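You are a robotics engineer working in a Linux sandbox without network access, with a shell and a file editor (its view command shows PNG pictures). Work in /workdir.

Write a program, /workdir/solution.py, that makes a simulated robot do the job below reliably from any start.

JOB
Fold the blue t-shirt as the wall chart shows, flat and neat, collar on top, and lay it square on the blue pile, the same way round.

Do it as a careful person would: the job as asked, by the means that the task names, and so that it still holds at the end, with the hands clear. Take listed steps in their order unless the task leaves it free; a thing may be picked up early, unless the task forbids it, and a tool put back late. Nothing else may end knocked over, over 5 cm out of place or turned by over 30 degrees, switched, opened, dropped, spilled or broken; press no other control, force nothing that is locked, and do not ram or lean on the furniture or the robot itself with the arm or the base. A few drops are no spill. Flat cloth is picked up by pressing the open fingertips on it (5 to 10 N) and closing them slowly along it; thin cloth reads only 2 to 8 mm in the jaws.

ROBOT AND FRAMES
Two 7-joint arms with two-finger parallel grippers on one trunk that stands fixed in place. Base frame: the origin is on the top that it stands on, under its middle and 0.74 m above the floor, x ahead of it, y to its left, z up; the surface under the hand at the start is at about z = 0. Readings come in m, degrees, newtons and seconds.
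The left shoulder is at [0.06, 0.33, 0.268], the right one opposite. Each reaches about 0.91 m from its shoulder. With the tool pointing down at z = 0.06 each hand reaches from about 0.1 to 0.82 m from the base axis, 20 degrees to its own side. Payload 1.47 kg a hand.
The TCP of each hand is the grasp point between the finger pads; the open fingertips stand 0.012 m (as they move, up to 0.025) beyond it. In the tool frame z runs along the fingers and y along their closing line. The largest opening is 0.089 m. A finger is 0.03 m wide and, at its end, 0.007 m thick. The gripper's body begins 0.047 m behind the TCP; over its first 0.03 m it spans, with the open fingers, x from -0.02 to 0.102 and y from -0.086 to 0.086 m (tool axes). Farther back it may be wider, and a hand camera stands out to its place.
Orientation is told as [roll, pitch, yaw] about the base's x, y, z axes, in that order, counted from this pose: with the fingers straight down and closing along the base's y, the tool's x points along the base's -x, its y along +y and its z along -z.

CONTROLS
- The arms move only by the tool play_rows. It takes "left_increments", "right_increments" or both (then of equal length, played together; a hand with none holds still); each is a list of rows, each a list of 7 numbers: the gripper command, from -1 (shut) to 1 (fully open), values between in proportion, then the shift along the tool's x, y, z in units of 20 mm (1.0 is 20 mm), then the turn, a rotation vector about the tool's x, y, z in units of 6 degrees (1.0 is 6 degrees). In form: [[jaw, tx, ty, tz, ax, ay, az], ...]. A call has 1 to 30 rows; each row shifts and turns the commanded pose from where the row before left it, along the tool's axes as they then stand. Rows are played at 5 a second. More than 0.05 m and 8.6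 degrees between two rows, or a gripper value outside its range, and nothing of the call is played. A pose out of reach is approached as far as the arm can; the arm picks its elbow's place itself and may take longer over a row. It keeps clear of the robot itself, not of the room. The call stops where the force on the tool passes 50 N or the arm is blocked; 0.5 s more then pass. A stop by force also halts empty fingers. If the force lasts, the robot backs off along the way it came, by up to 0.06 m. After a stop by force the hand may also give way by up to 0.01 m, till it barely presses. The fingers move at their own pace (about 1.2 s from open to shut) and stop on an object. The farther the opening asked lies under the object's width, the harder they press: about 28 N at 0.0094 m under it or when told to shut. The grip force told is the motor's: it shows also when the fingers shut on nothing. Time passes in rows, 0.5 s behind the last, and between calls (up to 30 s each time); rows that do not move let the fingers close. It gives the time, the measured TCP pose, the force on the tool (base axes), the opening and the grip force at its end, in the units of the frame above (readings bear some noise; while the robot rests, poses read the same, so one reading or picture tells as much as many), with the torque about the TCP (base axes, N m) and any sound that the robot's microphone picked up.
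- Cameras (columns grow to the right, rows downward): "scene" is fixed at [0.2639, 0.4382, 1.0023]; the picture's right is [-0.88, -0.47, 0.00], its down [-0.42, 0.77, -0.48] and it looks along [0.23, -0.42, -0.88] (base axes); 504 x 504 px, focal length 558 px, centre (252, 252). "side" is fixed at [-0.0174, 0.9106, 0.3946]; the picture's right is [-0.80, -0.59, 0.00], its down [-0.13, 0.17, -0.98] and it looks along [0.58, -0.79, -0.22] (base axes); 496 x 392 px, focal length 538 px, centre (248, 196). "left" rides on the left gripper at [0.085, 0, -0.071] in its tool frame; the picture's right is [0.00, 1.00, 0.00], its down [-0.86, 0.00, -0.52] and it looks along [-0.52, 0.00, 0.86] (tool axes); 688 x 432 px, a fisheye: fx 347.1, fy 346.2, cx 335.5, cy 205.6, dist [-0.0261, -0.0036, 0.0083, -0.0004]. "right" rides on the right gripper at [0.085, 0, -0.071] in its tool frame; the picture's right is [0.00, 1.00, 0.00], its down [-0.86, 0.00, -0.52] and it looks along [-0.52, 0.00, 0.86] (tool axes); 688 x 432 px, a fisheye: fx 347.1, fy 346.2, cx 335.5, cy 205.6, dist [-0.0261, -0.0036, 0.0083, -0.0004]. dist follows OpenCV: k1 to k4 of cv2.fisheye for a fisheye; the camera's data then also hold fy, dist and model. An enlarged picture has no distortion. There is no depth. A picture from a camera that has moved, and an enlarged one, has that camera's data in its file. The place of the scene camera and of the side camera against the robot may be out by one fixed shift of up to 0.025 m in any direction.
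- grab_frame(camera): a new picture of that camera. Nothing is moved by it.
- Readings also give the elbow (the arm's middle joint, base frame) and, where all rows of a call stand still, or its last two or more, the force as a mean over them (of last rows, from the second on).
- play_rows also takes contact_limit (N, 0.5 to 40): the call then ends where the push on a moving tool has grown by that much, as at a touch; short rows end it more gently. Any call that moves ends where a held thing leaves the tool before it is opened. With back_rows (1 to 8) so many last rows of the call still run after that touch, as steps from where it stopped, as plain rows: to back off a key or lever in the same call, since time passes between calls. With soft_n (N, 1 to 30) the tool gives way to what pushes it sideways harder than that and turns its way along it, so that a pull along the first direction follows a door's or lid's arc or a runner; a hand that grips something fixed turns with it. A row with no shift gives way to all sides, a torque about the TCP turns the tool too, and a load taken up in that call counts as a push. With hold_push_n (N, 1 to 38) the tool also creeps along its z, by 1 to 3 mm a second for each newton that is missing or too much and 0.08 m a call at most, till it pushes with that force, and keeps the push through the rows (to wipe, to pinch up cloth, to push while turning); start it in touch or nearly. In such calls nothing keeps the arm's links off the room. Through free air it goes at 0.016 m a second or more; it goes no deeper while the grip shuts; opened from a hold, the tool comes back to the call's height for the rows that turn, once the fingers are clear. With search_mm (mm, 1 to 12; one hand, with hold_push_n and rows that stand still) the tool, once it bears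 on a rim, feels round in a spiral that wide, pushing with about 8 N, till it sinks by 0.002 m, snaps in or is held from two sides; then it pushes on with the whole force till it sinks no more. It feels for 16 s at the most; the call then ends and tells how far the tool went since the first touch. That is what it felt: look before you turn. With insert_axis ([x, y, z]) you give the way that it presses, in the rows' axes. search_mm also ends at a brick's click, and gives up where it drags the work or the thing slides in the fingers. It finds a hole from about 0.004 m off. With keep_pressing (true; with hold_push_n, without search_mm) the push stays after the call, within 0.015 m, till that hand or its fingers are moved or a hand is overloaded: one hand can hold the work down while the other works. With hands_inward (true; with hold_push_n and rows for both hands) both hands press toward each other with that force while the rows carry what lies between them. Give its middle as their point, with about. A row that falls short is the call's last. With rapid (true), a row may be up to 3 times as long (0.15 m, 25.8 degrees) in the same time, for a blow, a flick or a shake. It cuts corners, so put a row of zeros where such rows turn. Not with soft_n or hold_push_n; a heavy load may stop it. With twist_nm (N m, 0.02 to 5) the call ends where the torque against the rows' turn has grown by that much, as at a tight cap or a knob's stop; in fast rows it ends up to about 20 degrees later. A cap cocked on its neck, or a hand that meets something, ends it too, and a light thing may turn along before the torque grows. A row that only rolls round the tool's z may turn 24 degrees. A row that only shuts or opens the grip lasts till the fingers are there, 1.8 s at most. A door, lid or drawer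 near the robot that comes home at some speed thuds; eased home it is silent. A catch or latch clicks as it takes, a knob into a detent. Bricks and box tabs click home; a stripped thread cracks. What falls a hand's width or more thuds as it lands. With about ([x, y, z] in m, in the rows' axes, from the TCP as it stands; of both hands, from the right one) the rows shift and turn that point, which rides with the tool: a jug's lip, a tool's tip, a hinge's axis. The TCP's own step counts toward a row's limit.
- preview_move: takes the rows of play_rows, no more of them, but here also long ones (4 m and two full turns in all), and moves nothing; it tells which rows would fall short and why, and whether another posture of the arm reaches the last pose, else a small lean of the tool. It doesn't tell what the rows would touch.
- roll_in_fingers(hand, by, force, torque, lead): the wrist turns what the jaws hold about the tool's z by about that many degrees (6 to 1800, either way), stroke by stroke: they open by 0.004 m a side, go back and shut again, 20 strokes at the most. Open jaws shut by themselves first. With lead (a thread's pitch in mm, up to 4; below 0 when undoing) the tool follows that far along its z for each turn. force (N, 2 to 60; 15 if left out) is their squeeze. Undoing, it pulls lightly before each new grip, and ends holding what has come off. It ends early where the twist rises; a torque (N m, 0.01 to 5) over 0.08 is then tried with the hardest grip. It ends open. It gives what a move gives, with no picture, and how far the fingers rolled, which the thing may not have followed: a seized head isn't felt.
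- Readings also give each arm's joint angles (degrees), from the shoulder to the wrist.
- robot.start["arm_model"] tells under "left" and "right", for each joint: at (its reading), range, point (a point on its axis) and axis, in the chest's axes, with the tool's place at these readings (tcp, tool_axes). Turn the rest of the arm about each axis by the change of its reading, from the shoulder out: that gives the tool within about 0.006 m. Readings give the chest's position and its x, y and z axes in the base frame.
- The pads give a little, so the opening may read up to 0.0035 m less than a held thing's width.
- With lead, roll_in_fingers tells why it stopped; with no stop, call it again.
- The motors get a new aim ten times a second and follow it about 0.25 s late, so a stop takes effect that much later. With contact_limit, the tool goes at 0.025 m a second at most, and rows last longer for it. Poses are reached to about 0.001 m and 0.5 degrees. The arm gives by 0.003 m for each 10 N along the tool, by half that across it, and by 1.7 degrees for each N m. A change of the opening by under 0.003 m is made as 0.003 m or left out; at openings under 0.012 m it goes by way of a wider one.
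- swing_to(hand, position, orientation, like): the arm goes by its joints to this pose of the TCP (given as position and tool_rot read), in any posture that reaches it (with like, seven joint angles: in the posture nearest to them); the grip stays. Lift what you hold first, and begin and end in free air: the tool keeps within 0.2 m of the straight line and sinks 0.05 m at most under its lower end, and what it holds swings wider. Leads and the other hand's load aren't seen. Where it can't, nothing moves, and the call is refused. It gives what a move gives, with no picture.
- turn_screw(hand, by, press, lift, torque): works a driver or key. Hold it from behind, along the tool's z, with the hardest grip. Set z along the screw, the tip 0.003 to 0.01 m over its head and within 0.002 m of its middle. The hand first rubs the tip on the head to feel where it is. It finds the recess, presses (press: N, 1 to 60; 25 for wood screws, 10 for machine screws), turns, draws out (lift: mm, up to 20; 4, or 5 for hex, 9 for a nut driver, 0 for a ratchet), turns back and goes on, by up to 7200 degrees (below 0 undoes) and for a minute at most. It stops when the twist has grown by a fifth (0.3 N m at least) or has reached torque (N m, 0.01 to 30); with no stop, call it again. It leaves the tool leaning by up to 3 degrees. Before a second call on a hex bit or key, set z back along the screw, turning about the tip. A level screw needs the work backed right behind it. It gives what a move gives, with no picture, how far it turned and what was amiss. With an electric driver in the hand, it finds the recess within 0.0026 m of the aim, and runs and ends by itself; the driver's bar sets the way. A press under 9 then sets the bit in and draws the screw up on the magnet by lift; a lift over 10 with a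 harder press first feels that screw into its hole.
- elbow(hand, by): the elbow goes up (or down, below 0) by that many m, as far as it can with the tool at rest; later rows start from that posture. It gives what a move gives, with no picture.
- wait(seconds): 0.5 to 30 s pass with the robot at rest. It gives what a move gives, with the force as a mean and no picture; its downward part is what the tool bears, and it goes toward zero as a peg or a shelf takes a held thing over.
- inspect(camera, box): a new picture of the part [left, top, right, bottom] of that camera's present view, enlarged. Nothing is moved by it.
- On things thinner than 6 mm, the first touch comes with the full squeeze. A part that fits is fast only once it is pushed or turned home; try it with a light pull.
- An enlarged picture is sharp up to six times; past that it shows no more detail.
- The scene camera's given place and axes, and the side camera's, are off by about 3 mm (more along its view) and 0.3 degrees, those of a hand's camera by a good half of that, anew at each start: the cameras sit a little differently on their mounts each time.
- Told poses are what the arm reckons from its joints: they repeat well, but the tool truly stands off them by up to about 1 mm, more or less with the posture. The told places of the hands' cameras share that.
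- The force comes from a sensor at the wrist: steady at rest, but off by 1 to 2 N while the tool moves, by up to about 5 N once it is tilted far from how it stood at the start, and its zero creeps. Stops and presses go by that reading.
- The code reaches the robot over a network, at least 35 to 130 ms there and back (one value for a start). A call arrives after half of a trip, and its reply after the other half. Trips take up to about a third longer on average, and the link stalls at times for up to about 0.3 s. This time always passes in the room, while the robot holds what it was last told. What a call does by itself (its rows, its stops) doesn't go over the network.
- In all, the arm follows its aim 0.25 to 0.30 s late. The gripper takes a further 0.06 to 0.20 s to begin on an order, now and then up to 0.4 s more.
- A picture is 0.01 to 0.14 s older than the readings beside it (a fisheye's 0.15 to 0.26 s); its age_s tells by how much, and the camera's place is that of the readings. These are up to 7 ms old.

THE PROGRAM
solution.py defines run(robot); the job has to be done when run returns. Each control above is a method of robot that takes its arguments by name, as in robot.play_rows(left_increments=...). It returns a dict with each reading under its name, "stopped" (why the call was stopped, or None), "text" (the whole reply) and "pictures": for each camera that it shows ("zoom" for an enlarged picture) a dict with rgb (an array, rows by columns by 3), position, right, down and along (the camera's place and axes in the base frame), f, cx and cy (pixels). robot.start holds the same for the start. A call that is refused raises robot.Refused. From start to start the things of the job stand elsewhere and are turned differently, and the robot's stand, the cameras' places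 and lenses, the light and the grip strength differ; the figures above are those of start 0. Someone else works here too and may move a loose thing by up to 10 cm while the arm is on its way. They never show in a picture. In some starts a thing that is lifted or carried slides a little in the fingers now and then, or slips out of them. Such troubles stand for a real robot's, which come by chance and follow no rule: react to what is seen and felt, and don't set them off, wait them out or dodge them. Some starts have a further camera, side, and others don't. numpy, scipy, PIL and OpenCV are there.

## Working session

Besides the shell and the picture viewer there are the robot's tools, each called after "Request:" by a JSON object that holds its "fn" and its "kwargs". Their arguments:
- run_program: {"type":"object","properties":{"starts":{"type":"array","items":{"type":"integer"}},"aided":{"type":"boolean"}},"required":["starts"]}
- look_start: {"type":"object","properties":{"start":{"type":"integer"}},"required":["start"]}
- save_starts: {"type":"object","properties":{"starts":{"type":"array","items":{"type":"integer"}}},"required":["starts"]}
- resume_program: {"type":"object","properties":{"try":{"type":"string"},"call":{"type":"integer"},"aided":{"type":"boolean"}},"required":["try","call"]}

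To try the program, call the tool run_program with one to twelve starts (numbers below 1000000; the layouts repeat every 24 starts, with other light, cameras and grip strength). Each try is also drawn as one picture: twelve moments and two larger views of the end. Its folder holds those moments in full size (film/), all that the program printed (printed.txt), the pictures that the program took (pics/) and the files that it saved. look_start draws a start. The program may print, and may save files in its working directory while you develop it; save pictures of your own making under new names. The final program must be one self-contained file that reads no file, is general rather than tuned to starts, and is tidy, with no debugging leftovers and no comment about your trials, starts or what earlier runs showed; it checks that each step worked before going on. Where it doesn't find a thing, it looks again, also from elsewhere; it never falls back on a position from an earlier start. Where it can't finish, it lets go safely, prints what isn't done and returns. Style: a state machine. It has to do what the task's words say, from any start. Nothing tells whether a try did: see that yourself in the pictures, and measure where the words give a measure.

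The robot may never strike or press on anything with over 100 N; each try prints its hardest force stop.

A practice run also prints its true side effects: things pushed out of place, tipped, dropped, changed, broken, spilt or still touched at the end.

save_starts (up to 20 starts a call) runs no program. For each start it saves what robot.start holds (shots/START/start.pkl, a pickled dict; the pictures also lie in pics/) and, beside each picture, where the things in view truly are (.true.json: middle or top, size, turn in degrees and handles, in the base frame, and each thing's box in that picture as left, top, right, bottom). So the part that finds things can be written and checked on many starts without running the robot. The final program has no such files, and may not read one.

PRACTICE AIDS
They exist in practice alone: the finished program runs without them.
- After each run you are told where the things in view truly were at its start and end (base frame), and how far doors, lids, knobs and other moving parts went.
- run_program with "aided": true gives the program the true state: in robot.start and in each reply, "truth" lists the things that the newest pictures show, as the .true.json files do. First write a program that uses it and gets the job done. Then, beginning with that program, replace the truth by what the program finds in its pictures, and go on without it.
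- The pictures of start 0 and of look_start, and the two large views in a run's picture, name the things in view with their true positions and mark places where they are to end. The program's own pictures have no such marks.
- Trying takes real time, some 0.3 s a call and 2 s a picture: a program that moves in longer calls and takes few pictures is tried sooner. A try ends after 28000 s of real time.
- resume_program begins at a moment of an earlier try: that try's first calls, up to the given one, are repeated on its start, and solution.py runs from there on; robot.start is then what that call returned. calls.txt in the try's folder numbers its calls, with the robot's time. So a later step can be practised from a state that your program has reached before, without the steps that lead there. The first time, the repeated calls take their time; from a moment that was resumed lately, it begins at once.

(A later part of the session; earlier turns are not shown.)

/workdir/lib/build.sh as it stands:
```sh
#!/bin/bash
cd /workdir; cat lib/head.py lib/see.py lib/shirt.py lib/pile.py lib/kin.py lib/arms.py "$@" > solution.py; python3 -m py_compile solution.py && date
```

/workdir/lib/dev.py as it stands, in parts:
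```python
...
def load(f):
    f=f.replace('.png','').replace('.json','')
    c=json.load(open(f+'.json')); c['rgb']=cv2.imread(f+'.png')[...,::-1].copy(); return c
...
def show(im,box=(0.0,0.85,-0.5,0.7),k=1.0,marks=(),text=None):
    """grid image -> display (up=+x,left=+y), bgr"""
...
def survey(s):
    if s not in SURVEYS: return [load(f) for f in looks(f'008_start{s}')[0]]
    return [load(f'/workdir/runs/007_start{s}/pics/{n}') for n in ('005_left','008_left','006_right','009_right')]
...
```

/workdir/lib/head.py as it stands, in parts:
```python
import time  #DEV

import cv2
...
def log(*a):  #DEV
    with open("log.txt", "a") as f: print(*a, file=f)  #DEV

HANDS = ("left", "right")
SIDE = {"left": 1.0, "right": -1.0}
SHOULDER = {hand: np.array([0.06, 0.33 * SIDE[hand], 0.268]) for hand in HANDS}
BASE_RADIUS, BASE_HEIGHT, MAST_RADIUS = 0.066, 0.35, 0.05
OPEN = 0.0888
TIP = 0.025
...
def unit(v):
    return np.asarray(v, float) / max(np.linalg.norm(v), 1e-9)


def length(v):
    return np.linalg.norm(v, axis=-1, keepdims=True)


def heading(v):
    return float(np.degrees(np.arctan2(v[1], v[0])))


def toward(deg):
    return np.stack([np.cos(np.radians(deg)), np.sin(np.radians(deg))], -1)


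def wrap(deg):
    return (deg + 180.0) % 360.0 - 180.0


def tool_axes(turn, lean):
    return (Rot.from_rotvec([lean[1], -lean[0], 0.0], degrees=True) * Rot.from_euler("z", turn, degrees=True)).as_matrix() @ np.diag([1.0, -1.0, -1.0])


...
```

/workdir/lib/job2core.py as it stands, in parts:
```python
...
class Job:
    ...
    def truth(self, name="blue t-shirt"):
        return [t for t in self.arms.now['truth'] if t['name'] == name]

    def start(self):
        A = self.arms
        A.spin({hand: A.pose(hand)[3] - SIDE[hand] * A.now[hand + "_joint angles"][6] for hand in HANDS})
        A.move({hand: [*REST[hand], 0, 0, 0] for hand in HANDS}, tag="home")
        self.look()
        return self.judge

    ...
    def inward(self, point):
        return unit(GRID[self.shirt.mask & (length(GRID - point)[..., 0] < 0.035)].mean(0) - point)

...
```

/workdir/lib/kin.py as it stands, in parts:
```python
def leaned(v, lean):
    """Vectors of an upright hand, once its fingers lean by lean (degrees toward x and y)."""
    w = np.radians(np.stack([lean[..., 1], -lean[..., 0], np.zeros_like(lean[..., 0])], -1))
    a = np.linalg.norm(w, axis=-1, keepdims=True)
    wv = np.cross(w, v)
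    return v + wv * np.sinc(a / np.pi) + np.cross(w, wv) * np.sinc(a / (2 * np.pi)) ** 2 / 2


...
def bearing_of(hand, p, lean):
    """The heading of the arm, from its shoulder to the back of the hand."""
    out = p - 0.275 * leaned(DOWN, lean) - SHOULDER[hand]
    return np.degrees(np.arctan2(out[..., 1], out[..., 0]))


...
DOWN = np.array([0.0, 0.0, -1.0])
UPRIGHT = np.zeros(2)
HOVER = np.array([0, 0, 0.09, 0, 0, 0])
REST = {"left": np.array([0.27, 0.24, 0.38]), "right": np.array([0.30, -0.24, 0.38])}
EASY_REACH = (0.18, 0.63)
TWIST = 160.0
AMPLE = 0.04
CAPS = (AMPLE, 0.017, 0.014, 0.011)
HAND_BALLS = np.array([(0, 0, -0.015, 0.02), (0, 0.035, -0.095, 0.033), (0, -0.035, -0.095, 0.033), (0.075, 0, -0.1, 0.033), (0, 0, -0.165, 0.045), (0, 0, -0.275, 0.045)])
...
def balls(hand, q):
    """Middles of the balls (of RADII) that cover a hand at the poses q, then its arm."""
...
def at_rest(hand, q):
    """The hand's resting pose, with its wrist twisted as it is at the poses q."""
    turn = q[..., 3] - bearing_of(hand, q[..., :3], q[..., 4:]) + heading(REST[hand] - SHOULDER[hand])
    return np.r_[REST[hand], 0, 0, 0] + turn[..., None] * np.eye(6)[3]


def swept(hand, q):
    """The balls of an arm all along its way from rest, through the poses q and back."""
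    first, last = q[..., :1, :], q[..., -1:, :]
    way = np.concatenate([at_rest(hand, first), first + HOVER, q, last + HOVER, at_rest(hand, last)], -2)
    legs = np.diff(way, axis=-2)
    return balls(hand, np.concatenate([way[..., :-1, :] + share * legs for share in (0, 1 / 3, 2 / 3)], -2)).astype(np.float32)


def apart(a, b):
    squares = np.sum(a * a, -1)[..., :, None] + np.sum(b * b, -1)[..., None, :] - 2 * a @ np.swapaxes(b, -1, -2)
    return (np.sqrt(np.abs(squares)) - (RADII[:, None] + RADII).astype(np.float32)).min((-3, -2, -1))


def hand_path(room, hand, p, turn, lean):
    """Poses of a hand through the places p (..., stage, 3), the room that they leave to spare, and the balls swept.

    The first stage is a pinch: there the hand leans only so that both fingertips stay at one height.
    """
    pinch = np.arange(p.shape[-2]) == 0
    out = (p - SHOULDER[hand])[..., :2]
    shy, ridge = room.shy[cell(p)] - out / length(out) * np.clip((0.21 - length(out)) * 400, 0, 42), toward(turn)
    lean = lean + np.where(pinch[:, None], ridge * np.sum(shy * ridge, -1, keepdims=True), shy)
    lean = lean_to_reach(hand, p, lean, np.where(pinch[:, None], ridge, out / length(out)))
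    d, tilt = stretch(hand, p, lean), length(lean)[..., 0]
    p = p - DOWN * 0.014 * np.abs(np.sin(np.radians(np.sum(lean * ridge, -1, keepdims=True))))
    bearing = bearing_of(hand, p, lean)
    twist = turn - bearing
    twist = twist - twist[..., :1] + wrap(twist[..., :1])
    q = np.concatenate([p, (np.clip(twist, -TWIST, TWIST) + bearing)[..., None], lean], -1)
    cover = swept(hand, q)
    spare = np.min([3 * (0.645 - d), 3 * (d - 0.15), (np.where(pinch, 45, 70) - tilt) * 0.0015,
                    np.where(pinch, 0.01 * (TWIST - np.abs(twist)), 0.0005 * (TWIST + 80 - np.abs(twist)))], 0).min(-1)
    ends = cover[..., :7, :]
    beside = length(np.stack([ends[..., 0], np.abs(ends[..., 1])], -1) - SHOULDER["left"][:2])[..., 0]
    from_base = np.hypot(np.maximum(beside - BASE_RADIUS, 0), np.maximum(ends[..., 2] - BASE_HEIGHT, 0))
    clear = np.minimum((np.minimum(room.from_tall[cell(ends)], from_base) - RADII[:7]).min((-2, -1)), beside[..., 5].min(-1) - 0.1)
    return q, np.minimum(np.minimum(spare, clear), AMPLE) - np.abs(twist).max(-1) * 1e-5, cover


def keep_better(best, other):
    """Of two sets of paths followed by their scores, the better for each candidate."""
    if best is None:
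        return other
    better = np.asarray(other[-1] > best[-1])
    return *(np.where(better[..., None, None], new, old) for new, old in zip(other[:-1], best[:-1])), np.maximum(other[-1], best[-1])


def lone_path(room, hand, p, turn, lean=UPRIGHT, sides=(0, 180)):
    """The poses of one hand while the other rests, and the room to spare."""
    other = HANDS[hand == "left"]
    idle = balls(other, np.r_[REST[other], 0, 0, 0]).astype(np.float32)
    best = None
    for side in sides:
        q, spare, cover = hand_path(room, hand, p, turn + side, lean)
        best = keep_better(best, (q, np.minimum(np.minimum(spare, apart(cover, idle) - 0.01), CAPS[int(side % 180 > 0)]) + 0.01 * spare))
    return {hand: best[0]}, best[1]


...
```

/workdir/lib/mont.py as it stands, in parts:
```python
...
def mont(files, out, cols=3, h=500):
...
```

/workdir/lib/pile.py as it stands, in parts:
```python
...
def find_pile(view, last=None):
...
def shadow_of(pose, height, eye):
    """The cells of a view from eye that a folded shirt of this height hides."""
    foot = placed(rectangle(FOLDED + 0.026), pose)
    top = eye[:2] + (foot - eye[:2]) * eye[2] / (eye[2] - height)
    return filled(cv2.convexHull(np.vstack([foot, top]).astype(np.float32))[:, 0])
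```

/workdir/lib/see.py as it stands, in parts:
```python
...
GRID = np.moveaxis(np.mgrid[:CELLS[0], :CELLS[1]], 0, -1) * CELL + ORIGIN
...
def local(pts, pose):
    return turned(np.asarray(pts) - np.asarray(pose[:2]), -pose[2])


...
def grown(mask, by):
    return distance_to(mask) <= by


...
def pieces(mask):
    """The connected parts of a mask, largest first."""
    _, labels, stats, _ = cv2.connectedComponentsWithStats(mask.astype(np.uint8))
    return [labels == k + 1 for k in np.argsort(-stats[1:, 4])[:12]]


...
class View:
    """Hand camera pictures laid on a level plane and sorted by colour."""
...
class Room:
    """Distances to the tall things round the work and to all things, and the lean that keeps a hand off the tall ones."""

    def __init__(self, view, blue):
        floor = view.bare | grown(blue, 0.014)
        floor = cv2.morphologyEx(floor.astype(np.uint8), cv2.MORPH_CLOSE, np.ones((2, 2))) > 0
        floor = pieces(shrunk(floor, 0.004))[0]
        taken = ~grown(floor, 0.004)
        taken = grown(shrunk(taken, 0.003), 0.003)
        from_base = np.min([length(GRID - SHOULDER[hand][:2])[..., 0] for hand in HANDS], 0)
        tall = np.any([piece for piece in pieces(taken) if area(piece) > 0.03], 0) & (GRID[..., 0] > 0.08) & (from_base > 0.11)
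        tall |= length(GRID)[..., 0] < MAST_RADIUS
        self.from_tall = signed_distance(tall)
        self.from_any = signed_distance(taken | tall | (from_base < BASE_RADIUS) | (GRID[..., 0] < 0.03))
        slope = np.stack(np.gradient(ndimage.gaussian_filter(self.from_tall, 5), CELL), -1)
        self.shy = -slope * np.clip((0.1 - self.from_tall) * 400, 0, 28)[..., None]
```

```bash
cd /workdir; grep -h -i -B1 -A1 "fall short" runs/007_start{4,20,21}/log.txt | cut -c1-600 | head -14; cat runs/0{05,06,08,11}*/log.txt | grep -h "stopped in" | cut -c1-250 | tail -9; python3 - <<'E'
import pickle,numpy as np
np.set_printoptions(precision=3,suppress=True,linewidth=200)
s=pickle.load(open('/workdir/shots/0/start.pkl','rb'))
for h in ('left','right'):
    m=s['arm_model'][h]
    for k in m: print(h,k,np.array(m[k]).tolist())
E
grep -n "preview" lib/*.py | head -5
```

```text
#9 [29s t=10.3] mid  | l [0.3   0.22  0.301] [0 0 0] F[0.1, -0.1, 0.3] w40.0 | r [ 0.299 -0.101  0.299] [0 0 0] F[0.6, 0.0, -0.5] w39.5
dict_keys(['stopped', 'text', 'left hand would fall short', 'right hand would fall short', 'pictures'])
--
#9 [26s t=9.6] mid  | l [0.299 0.22  0.3  ] [0 0 0] F[0.2, -0.1, 0.3] w39.9 | r [ 0.301 -0.1    0.3  ] [0 0 0] F[-0.7, -0.2, 0.0] w40.5
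dict_keys(['stopped', 'text', 'right hand would fall short', 'pictures'])
--
#9 [29s t=11.3] mid  | l [0.299 0.22  0.299] [0 0 0] F[0.3, 0.0, 0.0] w40.0 | r [ 0.299 -0.1    0.299] [0 0 0] F[0.1, 0.6, -0.5] w40.5
dict_keys(['stopped', 'text', 'right hand would fall short', 'pictures'])
#16 [41s t=26.3] go stopped in row 1 (left hand): the force on the tool changed  | l [0.351 0.42  0.025] [0 0 0] F[0.2, 0.0, 0.9] w24.9 | r [ 0.35  -0.251  0.4  ] [-90   0   0] F[-0.4, 0.1, -0.1] w88.8
#19 [46s t=30.4] go stopped in row 1 (left hand): the force on the tool changed  | l [0.35  0.42  0.024] [0 0 0] F[0.1, -0.4, 1.4] w0.0 | r [ 0.35  -0.251  0.4  ] [-90   0   0] F[-0.4, 0.0, -0.1] w88.8
#46 [1032s t=87.8] lift stopped in row 15 (left hand): the force on the tool passed its limit  | l [0.278 0.255 0.388] [ 3  0 -5] F[4.3, 1.6, 1.4] w88.8 | r [0.237 0.19  0.348] [-24   5  16] F[-3.1, -0.7, -4.5] w3.6
#83 [1723s t=156.4] spin stopped in row 2 (left hand): the arm was blocked (hand on the robot's | l [0.153 0.381 0.017] [-89 -26 -13] F[1.3, 1.8, 0.0] w89.2 | r [ 0.156 -0.078  0.052] [81  0  0] F[-0.2, -0.2, 0.2] w88.8
#76 [1710s t=149.6] lift stopped in row 14 (right hand): the force on the tool passed its limit | l [0.293 0.106 0.284] [-80   1  -7] F[-1.7, -0.8, -0.8] w2.8 | r [ 0.321 -0.077  0.287] [99 -1  8] F[0.8, -0.1, 1.0] w3.2
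#87 [1279s t=156.1] lift stopped in row 1 (left hand): the arm was blocked (arm near the robot' | l [0.139 0.056 0.004] [-11   0   0] F[-0.5, 0.8, 2.6] w4.0 | r [ 0.5   -0.008  0.004] [169   0   0] F[0.3, -0.6, 2.7] w5.7
#144 [2007s t=262.4] over stopped in row 16 (left hand): the arm was blocked (arm near the other | l [0.466 0.343 0.099] [20  0  0] F[-0.1, 0.8, 1.0] w39.9 | r [0.18  0.278 0.097] [19  0 -1] F[0.5, -0.9, -2.0] w39.9
#12 [123s t=17.8] lift stopped in row 5 (left hand): the held thing left the tool; the comman | l [0.39  0.209 0.109] [-54   0   0] F[0.0, 0.0, 0.0] w0.0 | r [ 0.3   -0.24   0.379] [0 0 0] F[0.0, 0.0, -0.1] w88.8
#133 [1700s t=235.5] side stopped in row 7 (right hand): the held thing left the tool; the comma | l [0.27 0.24 0.38] [0 0 0] F[0.2, 0.3, -0.7] w88.8 | r [0.635 0.075 0.008] [167   7  29] F[0.5, 0.0, 0.5] w0.0
left at [-25.65, -13.77, 6.2, 122.76, 1.56, 70.95, 159.82]
left range [[-175.0, 175.0], [-116.0, 118.0], [-175.0, 175.0], [-3.0, 181.0], [-175.0, 175.0], [-95.0, 178.0], [-175.0, 175.0]]
left point [[0.06, 0.33, 0.0], [0.06, 0.33, 0.0], [-0.0029, 0.2998, 0.2846], [0.0453, 0.3166, 0.297], [0.3737, 0.4348, 0.2584], [0.3737, 0.4348, 0.2584], [0.445, 0.461, 0.1614]]
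left axis [[0.0, 0.0, -1.0], [-0.4329, 0.9014, 0.0], [0.2146, 0.103, -0.9713], [-0.3358, 0.9416, 0.0257], [-0.8874, -0.3254, 0.3265], [-0.3443, 0.9389, -0.0001], [0.0001, 0.0001, 1.0]]
left slides [False, False, False, False, False, False, False]
left tcp [0.445, 0.461, 0.0116]
left tool_axes [[-1.0, 0.0007, 0.0001], [0.0007, 1.0, -0.0001], [-0.0001, -0.0001, -1.0]]
right at [29.39, 9.4, 11.47, 97.73, -1.95, 73.07, -138.71]
right range [[-175.0, 175.0], [-116.0, 118.0], [-175.0, 175.0], [-3.0, 181.0], [-175.0, 175.0], [-95.0, 178.0], [-175.0, 175.0]]
right point [[0.06, -0.33, 0.0], [0.06, -0.33, 0.0], [0.1017, -0.3065, 0.2891], [0.1408, -0.2725, 0.2807], [0.4057, -0.0434, 0.255], [0.4057, -0.0434, 0.255], [0.4628, 0.0067, 0.158]]
right axis [[0.0, 0.0, 1.0], [-0.4908, 0.8713, 0.0], [0.1424, 0.0802, 0.9866], [-0.6519, 0.7576, 0.0325], [0.7189, 0.6311, -0.2914], [-0.6598, 0.7515, -0.0001], [-0.0001, -0.0002, -1.0]]
right slides [False, False, False, False, False, False, False]
right tcp [0.4628, 0.0067, 0.0082]
right tool_axes [[-1.0, 0.0001, 0.0001], [0.0001, 1.0, -0.0002], [-0.0001, -0.0002, -1.0]]
lib/base.py:32:        if name not in ("grab_frame", "inspect", "preview_move"):
```

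```bash
cd /workdir; mkdir -p old; cp -r lib old/lib_014; python3 - <<'E'
import re
k=open('lib/kin.py').read()
k=k[:k.index('def keep_better')]
k+='''def lone_paths(room, hand, p, turn, lean=UPRIGHT, sides=(0, 180)):
    """Ways for one hand while the other rests, each as its poses and the room to spare."""
    other = HANDS[hand == "left"]
    idle = balls(other, np.r_[REST[other], 0, 0, 0]).astype(np.float32)
    ways = []
    for side in sides:
        q, spare, cover = hand_path(room, hand, p, turn + side, lean)
        ways.append(({hand: q}, np.minimum(np.minimum(spare, apart(cover, idle) - 0.01), CAPS[int(side % 180 > 0)]) + 0.01 * spare))
    return ways


def pair_paths(room, left, right, line, lean=UPRIGHT, sides=(0, 180)):
    """Ways for both hands, with line the heading from the right one to the left one, each as their poses and the room to spare."""
    ways = []
    for splay in (0, 14) if length(left - right).min() < 0.2 else (0,):
        lefts = [(side, *hand_path(room, "left", left, line + side, lean - splay * toward(line))) for side in sides]
        rights = [(side, *hand_path(room, "right", right, line + side, lean + splay * toward(line))) for side in sides]
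        for l_side, l, l_spare, l_cover in lefts:
            for r_side, r, r_spare, r_cover in rights:
                spare = np.minimum(np.minimum(l_spare, r_spare), apart(l_cover, r_cover))
                cap = CAPS[2 * (l_side % 180 > 0) + 2 * (r_side % 180 > 0) + (splay > 0)]
                ways.append(({"left": l, "right": r}, np.minimum(spare, cap) + 0.01 * (l_spare + r_spare)))
    return ways


def most(ways):
    return np.max([spare for _, spare in ways], 0)
'''
k=k.replace("CAPS[int(side % 180 > 0)]","CAPS[2 * (side % 180 > 0)]").replace("CAPS = (AMPLE, 0.017, 0.014, 0.011)","CAPS = (AMPLE, 0.025, 0.017, 0.015, 0.013, 0.011)")
k=k.replace("0.0005 * (TWIST + 80 - np.abs(twist))","0.0005 * (TWIST + 60 - np.abs(twist))").replace("TWIST = 160.0","TWIST = 155.0")
open('lib/kin.py','w').write(k)

s=open('lib/see.py').read()
s=s.replace('''    def __init__(self, view, blue):
        floor = view.bare | grown(blue, 0.014)''','''    def __init__(self, bare, blue):
        floor = bare | grown(blue, 0.014)''')
open('lib/see.py','w').write(s)
E
cat > lib/arms.py <<'E'


class Mishap(Exception):
    """A move did not go as it should; the shirt has to be looked at anew."""


class Unfinished(Exception):
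    """The job cannot be brought to its end."""


class Arms:
    """Both arms. A pose is x, y, z of the shut fingertips, turn (heading of the camera's side), lean toward x, lean toward y."""

    def __init__(self, robot):
        self.robot = robot
        self.now = dict(robot.start)
        self.gap = {hand: OPEN for hand in HANDS}
        self.n = 0  #DEV

    def call(self, name, **arguments):
        reply = getattr(self.robot, name)(**arguments)
        self.now.update(reply)
        self.n += 1  #DEV
        if name not in ("grab_frame", "preview_move"): r = self.now; log(f"#{self.n} [{time.time()-T0:.0f}s t={r['time']:.1f}] {where(name)}", (reply.get('stopped') or '')[:90], *[f"| {h[0]} {self.pose(h)[:3]} {np.round(self.pose(h)[3:6]).astype(int)} F{r[h+'_wrist_force']} w{r[h+'_opening']*1000:.1f}" for h in HANDS])  #DEV
        return reply

    def picture(self, hand):
        return self.call("grab_frame", camera=hand)["pictures"][hand]

    def axes(self, hand):
        return Rot.from_euler("xyz", self.now[hand + "_tool_rot"], degrees=True).as_matrix() @ np.diag([-1.0, 1.0, -1.0])

    def pose(self, hand):
        R = self.axes(hand)
        p = self.now[hand + "_position"] + TIP * R[:, 2]
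        lean = unit(R[:2, 2]) * np.degrees(np.arctan2(np.hypot(*R[:2, 2]), -R[2, 2]))
        turn = heading(leaned(R[:, 0], -lean))
        rough = bearing_of(hand, p, lean) + SIDE[hand] * self.now[hand + "_joint angles"][6]
        return np.array([*p, rough + wrap(turn - rough), *lean])

    def holds(self, hand):
        return 0.0012 < self.now[hand + "_opening"] < 0.018

    def rows(self, hand, poses, gaps):
        p, R = np.array(self.now[hand + "_position"]), self.axes(hand)
        rows = []
        for q, gap in zip(poses, gaps):
            Q = tool_axes(q[3], q[4:])
            tcp = q[:3] - TIP * Q[:, 2]
            rows.append([float(np.clip(2 * gap / OPEN - 1, -1, 1)), *(R.T @ (tcp - p) / 0.02).tolist(), *(Rot.from_matrix(R.T @ Q).as_rotvec(degrees=True) / 6).tolist()])
            p, R = tcp, Q
        return rows

    def can(self, paths):
        """Whether the arms can go from rest through these poses and lift off again."""
        rows = {hand + "_increments": self.rows(hand, [at_rest(hand, q[0]), q[0] + HOVER, *q, backed(q[-1]) + HOVER / 2], [0.03] * 30) for hand, q in paths.items()}
        try:
            text = self.call("preview_move", **rows)["text"]
        except self.robot.Refused:
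            log("   preview refused", sys.exc_info()[1])  #DEV
            return True
        if "fall short" in text: log("   no:", text[:230].replace("\n", " "))  #DEV
        return "fall short" not in text

    def move(self, ways, gap=None, step=0.045, ease=1, rest=0):
        """Take each hand through its poses, the hands keeping time, and tell whether they arrived.

        ease rounds the way off over so many rows. Where cloth slips from one hand, the move goes on.
        """
        ways = {hand: np.vstack([self.pose(hand), way]) for hand, way in ways.items()}
        legs = np.stack([np.diff(way, axis=0) for way in ways.values()])
        clock = np.r_[0, np.cumsum(np.maximum(length(legs[..., :3]) / step, length(legs[..., 3:]) / 8.0).max(0) + 1e-3)]
        ticks = np.linspace(0, clock[-1], int(np.ceil(clock[-1])) + 1)
        ticks = np.r_[[0] * (ease - 1), ticks[1:], [clock[-1]] * (ease - 1 + rest)]
        paths = {hand: np.stack([np.convolve(np.interp(ticks, clock, v), np.ones(ease) / ease, "valid") for v in way.T], -1) for hand, way in ways.items()}
        if gap is not None:
            self.gap.update({hand: gap for hand in ways})
        first = slips = 0
        while first <= len(ticks) - ease:
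            part = {hand: path[first:first + 30] for hand, path in paths.items()}
            try:
                stopped = self.call("play_rows", **{hand + "_increments": self.rows(hand, q, [self.gap[hand]] * 30) for hand, q in part.items()})["stopped"]
            except self.robot.Refused:
                log("   REFUSED", sys.exc_info()[1])  #DEV
                return False
            miss = np.max([length((q - self.pose(hand)) * [1, 1, 1, 0.002, 0.002, 0.002])[:, 0] for hand, q in part.items()], 0)
            if miss[-1] > 0.006: log("   short", round(miss[-1], 4), [np.round(self.now[h + "_joint angles"]) for h in ways])  #DEV
            if stopped and "left the tool" in stopped and slips < 2:
                first, slips = first + int(np.argmin(miss)), slips + 1
            elif stopped or miss[-1] > 0.02:
                return False
            else:
                first += 30
        return True

    def must(self, ways, **how):
        if not self.move(ways, **how):
            raise Mishap("a hand did not get where it should")

    def spin(self, turns):
        """Roll the hands about their fingers to these turns."""
        by = {hand: turn - self.pose(hand)[3] for hand, turn in turns.items()}
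        count = int(np.ceil(max(map(abs, by.values())) / 23.0))
        if count > 1:
            self.call("play_rows", **{hand + "_increments": [[min(2 * self.gap[hand] / OPEN - 1, 1), 0, 0, 0, 0, 0, -angle / count / 6]] * count for hand, angle in by.items()})

    def rest(self):
        """Bring both hands to their resting poses, open, with the elbows up."""
        def away():
            return [hand for hand in HANDS if np.linalg.norm(self.pose(hand)[:3] - REST[hand]) > 0.01]

        if away() and not self.move({hand: at_rest(hand, self.pose(hand)) for hand in away()}, gap=OPEN):
            for hand in away() * 2:
                q = self.pose(hand)
                q[2] = max(q[2], 0.15)
                q[3] -= 0.2 * SIDE[hand] * self.now[hand + "_joint angles"][6]
                self.move({hand: q})
                self.move({hand: at_rest(hand, q)})
        for hand in HANDS:
            joints = self.now[hand + "_joint angles"]
            if hand in away() or max(abs(joints[2]), abs(joints[4])) > 45:
                log("POSTURE", hand, joints)  #DEV
                self.untangle(hand)
        if away():
            raise Unfinished("an arm cannot get back to its resting pose")
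        self.spin({hand: 0.0 for hand in HANDS})

    def untangle(self, hand):
        """Swing an arm into its usual posture, by way of a higher place if the straight way is shut."""
        for rise in (0.0, 0.12, 0.24):
            try:
                self.call("swing_to", hand=hand, position=(REST[hand] + [0, 0, TIP + rise]).tolist(), orientation=[0, 0, 0], like=EASY_POSTURE)
            except self.robot.Refused:
                log("   swing refused", sys.exc_info()[1])  #DEV
                continue
            if rise:
                self.move({hand: [*REST[hand], 0, 0, 0]})
            return

    def take(self, paths, inward, share, gap=0.04):
        """Pinch the cloth at the first pose of each path. With a share of 1 the inner finger stays put and the outer one sweeps."""
        sweeps = {}
        for hand, q in paths.items():
            closing = toward(q[0, 3] + 90)
            drop = abs(np.sin(np.radians(closing @ q[0, 4:])))
            sweeps[hand] = np.r_[closing * np.clip(2 * closing @ inward[hand], -1, 1) * share, -drop, 0, 0, 0] * gap / 2
        down = {hand: q[0] - sweeps[hand] for hand, q in paths.items()}
        self.spin({hand: at_rest(hand, q[0])[3] for hand, q in paths.items()})
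        self.must({hand: [q + HOVER, q + HOVER / 4] for hand, q in down.items()}, gap=gap)
        shut = np.r_[0, 0, np.linspace(0, 1, 6)]
        for _ in range(2):
            self.must(down, step=0.012)
            self.call("play_rows", hold_push_n=7.0, **{hand + "_increments": self.rows(hand, self.pose(hand) + shut[:, None] * sweeps[hand], gap * (1 - shut)) for hand in down})
            self.gap.update({hand: 0.0 for hand in down})
            down = {hand: q + [*0.009 * inward[hand], 0, 0, 0, 0] for hand, q in down.items() if not self.holds(hand)}
            if not down:
                return
            log("MISSED", *down)  #DEV
            self.must({hand: [self.pose(hand) + HOVER / 4, q + HOVER / 4] for hand, q in down.items()}, gap=gap, step=0.012)
        raise Mishap("the fingers found no cloth")

    def let_go(self, hands, way=UPRIGHT, wipe=0.0, gap=0.024):
        """Open the fingers, wipe the edge that they held flat along way, and lift them off. Tells whether all still held cloth."""
        held = all(map(self.holds, hands))
        self.move({hand: self.pose(hand) + [*way * min(wipe, gap / 2), 0, 0, 0, 0] for hand in hands}, gap=gap)
        wiped = {hand: self.pose(hand) + [*way * max(wipe - gap / 2, 0), 0.15 * wipe, 0, 0, 0] for hand in hands}
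        if not self.move({hand: [q, backed(q), backed(q) + HOVER / 2] for hand, q in wiped.items()}, step=0.03):
            for hand, q in wiped.items():
                self.move({hand: backed(q) + HOVER / 2}, step=0.03)
        if not held: log("LOST")  #DEV
        return held

    def carry(self, paths, **how):
        """Take the cloth along the paths; where that fails, bring it back to where it was taken."""
        if not self.move({hand: q[1:] for hand, q in paths.items()}, **how):
            self.move({hand: q[0] + HOVER / 3 for hand, q in paths.items()}, ease=2, step=0.03)
            raise Mishap("a hand did not get where it should")
E
python3 - <<'E'
k=open('/workdir/lib/kin.py').read()
k=k.replace('''def swept(hand, q):''','''def backed(q):
    """The pose q, drawn back along its fingers."""
    return q - np.r_[0.04 * leaned(DOWN, q[4:]), 0, 0, 0]


def swept(hand, q):''').replace("EASY_REACH = ","EASY_POSTURE = [15, -35, 0, 125, 0, 90, 15]\nEASY_REACH = ")
open('/workdir/lib/kin.py','w').write(k)
h=open('/workdir/lib/head.py').read()
h=h.replace("import time  #DEV\n","import sys, time  #DEV\n").replace('''print(*a, file=f)  #DEV
''','''print(*a, file=f)  #DEV
def where(name):  #DEV
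    f = sys._getframe(2); names = []  #DEV
    while f and f.f_code.co_name != "run" and len(names) < 4: names.append(f.f_code.co_name); f = f.f_back  #DEV
    return "/".join([n for n in names if n not in ("move", "must")][:2][::-1])  #DEV
''')
open('/workdir/lib/head.py','w').write(h)
E
cat > t11.py <<'E'
from lib.dev import *
ims=[]
for n in SURVEYS:
    sv=survey(n); L,R=View(sv[:2]),View(sv[2:])
    pile=find_pile(View(sv[:2],0.036)); pr=find_pile(View(sv[2:],0.040))
    T=sorted([t for t in truth(n) if t['name'].startswith('folded')],key=lambda t:-t['centre'][2])
    tp=[np.array([*t['centre'][:2],wrap(t['yaw']+90)]) for t in T]
    f=lambda p: None if p is None else np.r_[local(p[:2],tp[0])*1000,wrap(p[2]-tp[0][2])].round(1)
    print(n,tp[0],'low',f(tp[1]),'L',f(pile),'R',f(pr),np.round(sv[2]['position'],2))
    hidden=shadow_of(pile,0.04,np.array(sv[0]['position']))
    cloth=L.cloth&~hidden&grown(L.bare&(length(GRID-sv[0]['position'][:2])[...,0]<0.33),0.12)
    room=Room(L.bare|R.bare,pieces(ndimage.binary_opening(cloth))[0]|shadow_of(pile,0.04,np.array(sv[2]['position'])))
    im=View(sv).rgb.copy(); im[room.from_any<0]=im[room.from_any<0]*.5+[0,120,0]; im[room.from_tall<0]=im[room.from_tall<0]*.5+[120,0,0]
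    ims.append(show(im,box=(0,.85,-.55,.74),k=.7,text=str(n)))
mont(ims,'v/a.png',4,ims[0].shape[0])
E
python3 t11.py
```

```text
0 [  0.416  -0.092 -31.   ] low [ 5.8  5.8 -3. ] L [-2.4 -5.2 -1.5] R [2.6 2.7 1.1] [ 0.36 -0.2   0.56]
1 [ 0.488 -0.092 69.   ] low [ 9.3  3.6 -2. ] L [2.3 3.9 2. ] R [-1.6 -1.5  1.1] [ 0.36 -0.2   0.56]
2 [ 0.538 -0.122 33.   ] low [10.   0.7 -2. ] L [ 8.  -1.9  1.2] R [-2.2 -2.6  2.2] [ 0.36 -0.2   0.56]
4 [ 0.266 -0.102  4.   ] low [12.4  5.1 -3. ] L [1.  3.7 1.4] R [-3.2 -4.3  1.4] [ 0.36 -0.2   0.56]
6 [ 0.248 -0.057 -5.   ] low [10.2 -2.1 -3. ] L [-4.5 -1.2  0.8] R [2.2 1.4 1.3] [ 0.36 -0.2   0.56]
8 [ 0.234  0.021 24.   ] low [ 9.2  3.5 -2. ] L [0.1 4.  2. ] R [ 0.7 -3.2  1.7] [ 0.36 -0.2   0.56]
11 [ 0.286 -0.261 -8.   ] low [10.3 -1.6 -3. ] L [-9.5  2.8  0.2] R [-1.8  0.2  0.5] [ 0.36 -0.2   0.56]
16 [ 0.489 -0.086 18.   ] low [ 5.6  7.6 -2. ] L [0.2 4.7 1.1] R [3.  2.5 1.7] [ 0.36 -0.2   0.56]
19 [ 0.253 -0.094  6.   ] low [12.8  6.7 -3. ] L [-2.2  1.1  1.2] R [-0.7 -2.5  1.6] [ 0.36 -0.2   0.56]
20 [ 0.393 -0.13  31.   ] low [ 6.9  1.7 -2. ] L [ 0.7 -0.   2.6] R [-3.   0.4  2. ] [ 0.36 -0.2   0.56]
21 [  0.289  -0.093 -15.   ] low [ 9.7  2.6 -2. ] L [-2.   4.7  2.3] R [ 2.1 -2.3  1.8] [ 0.36 -0.2   0.56]
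22 [ 0.371 -0.184  3.   ] low [11.2  4.4 -3. ] L [-0.   4.4  1.2] R [-3.7  2.   1.2] [ 0.36 -0.2   0.56]
```

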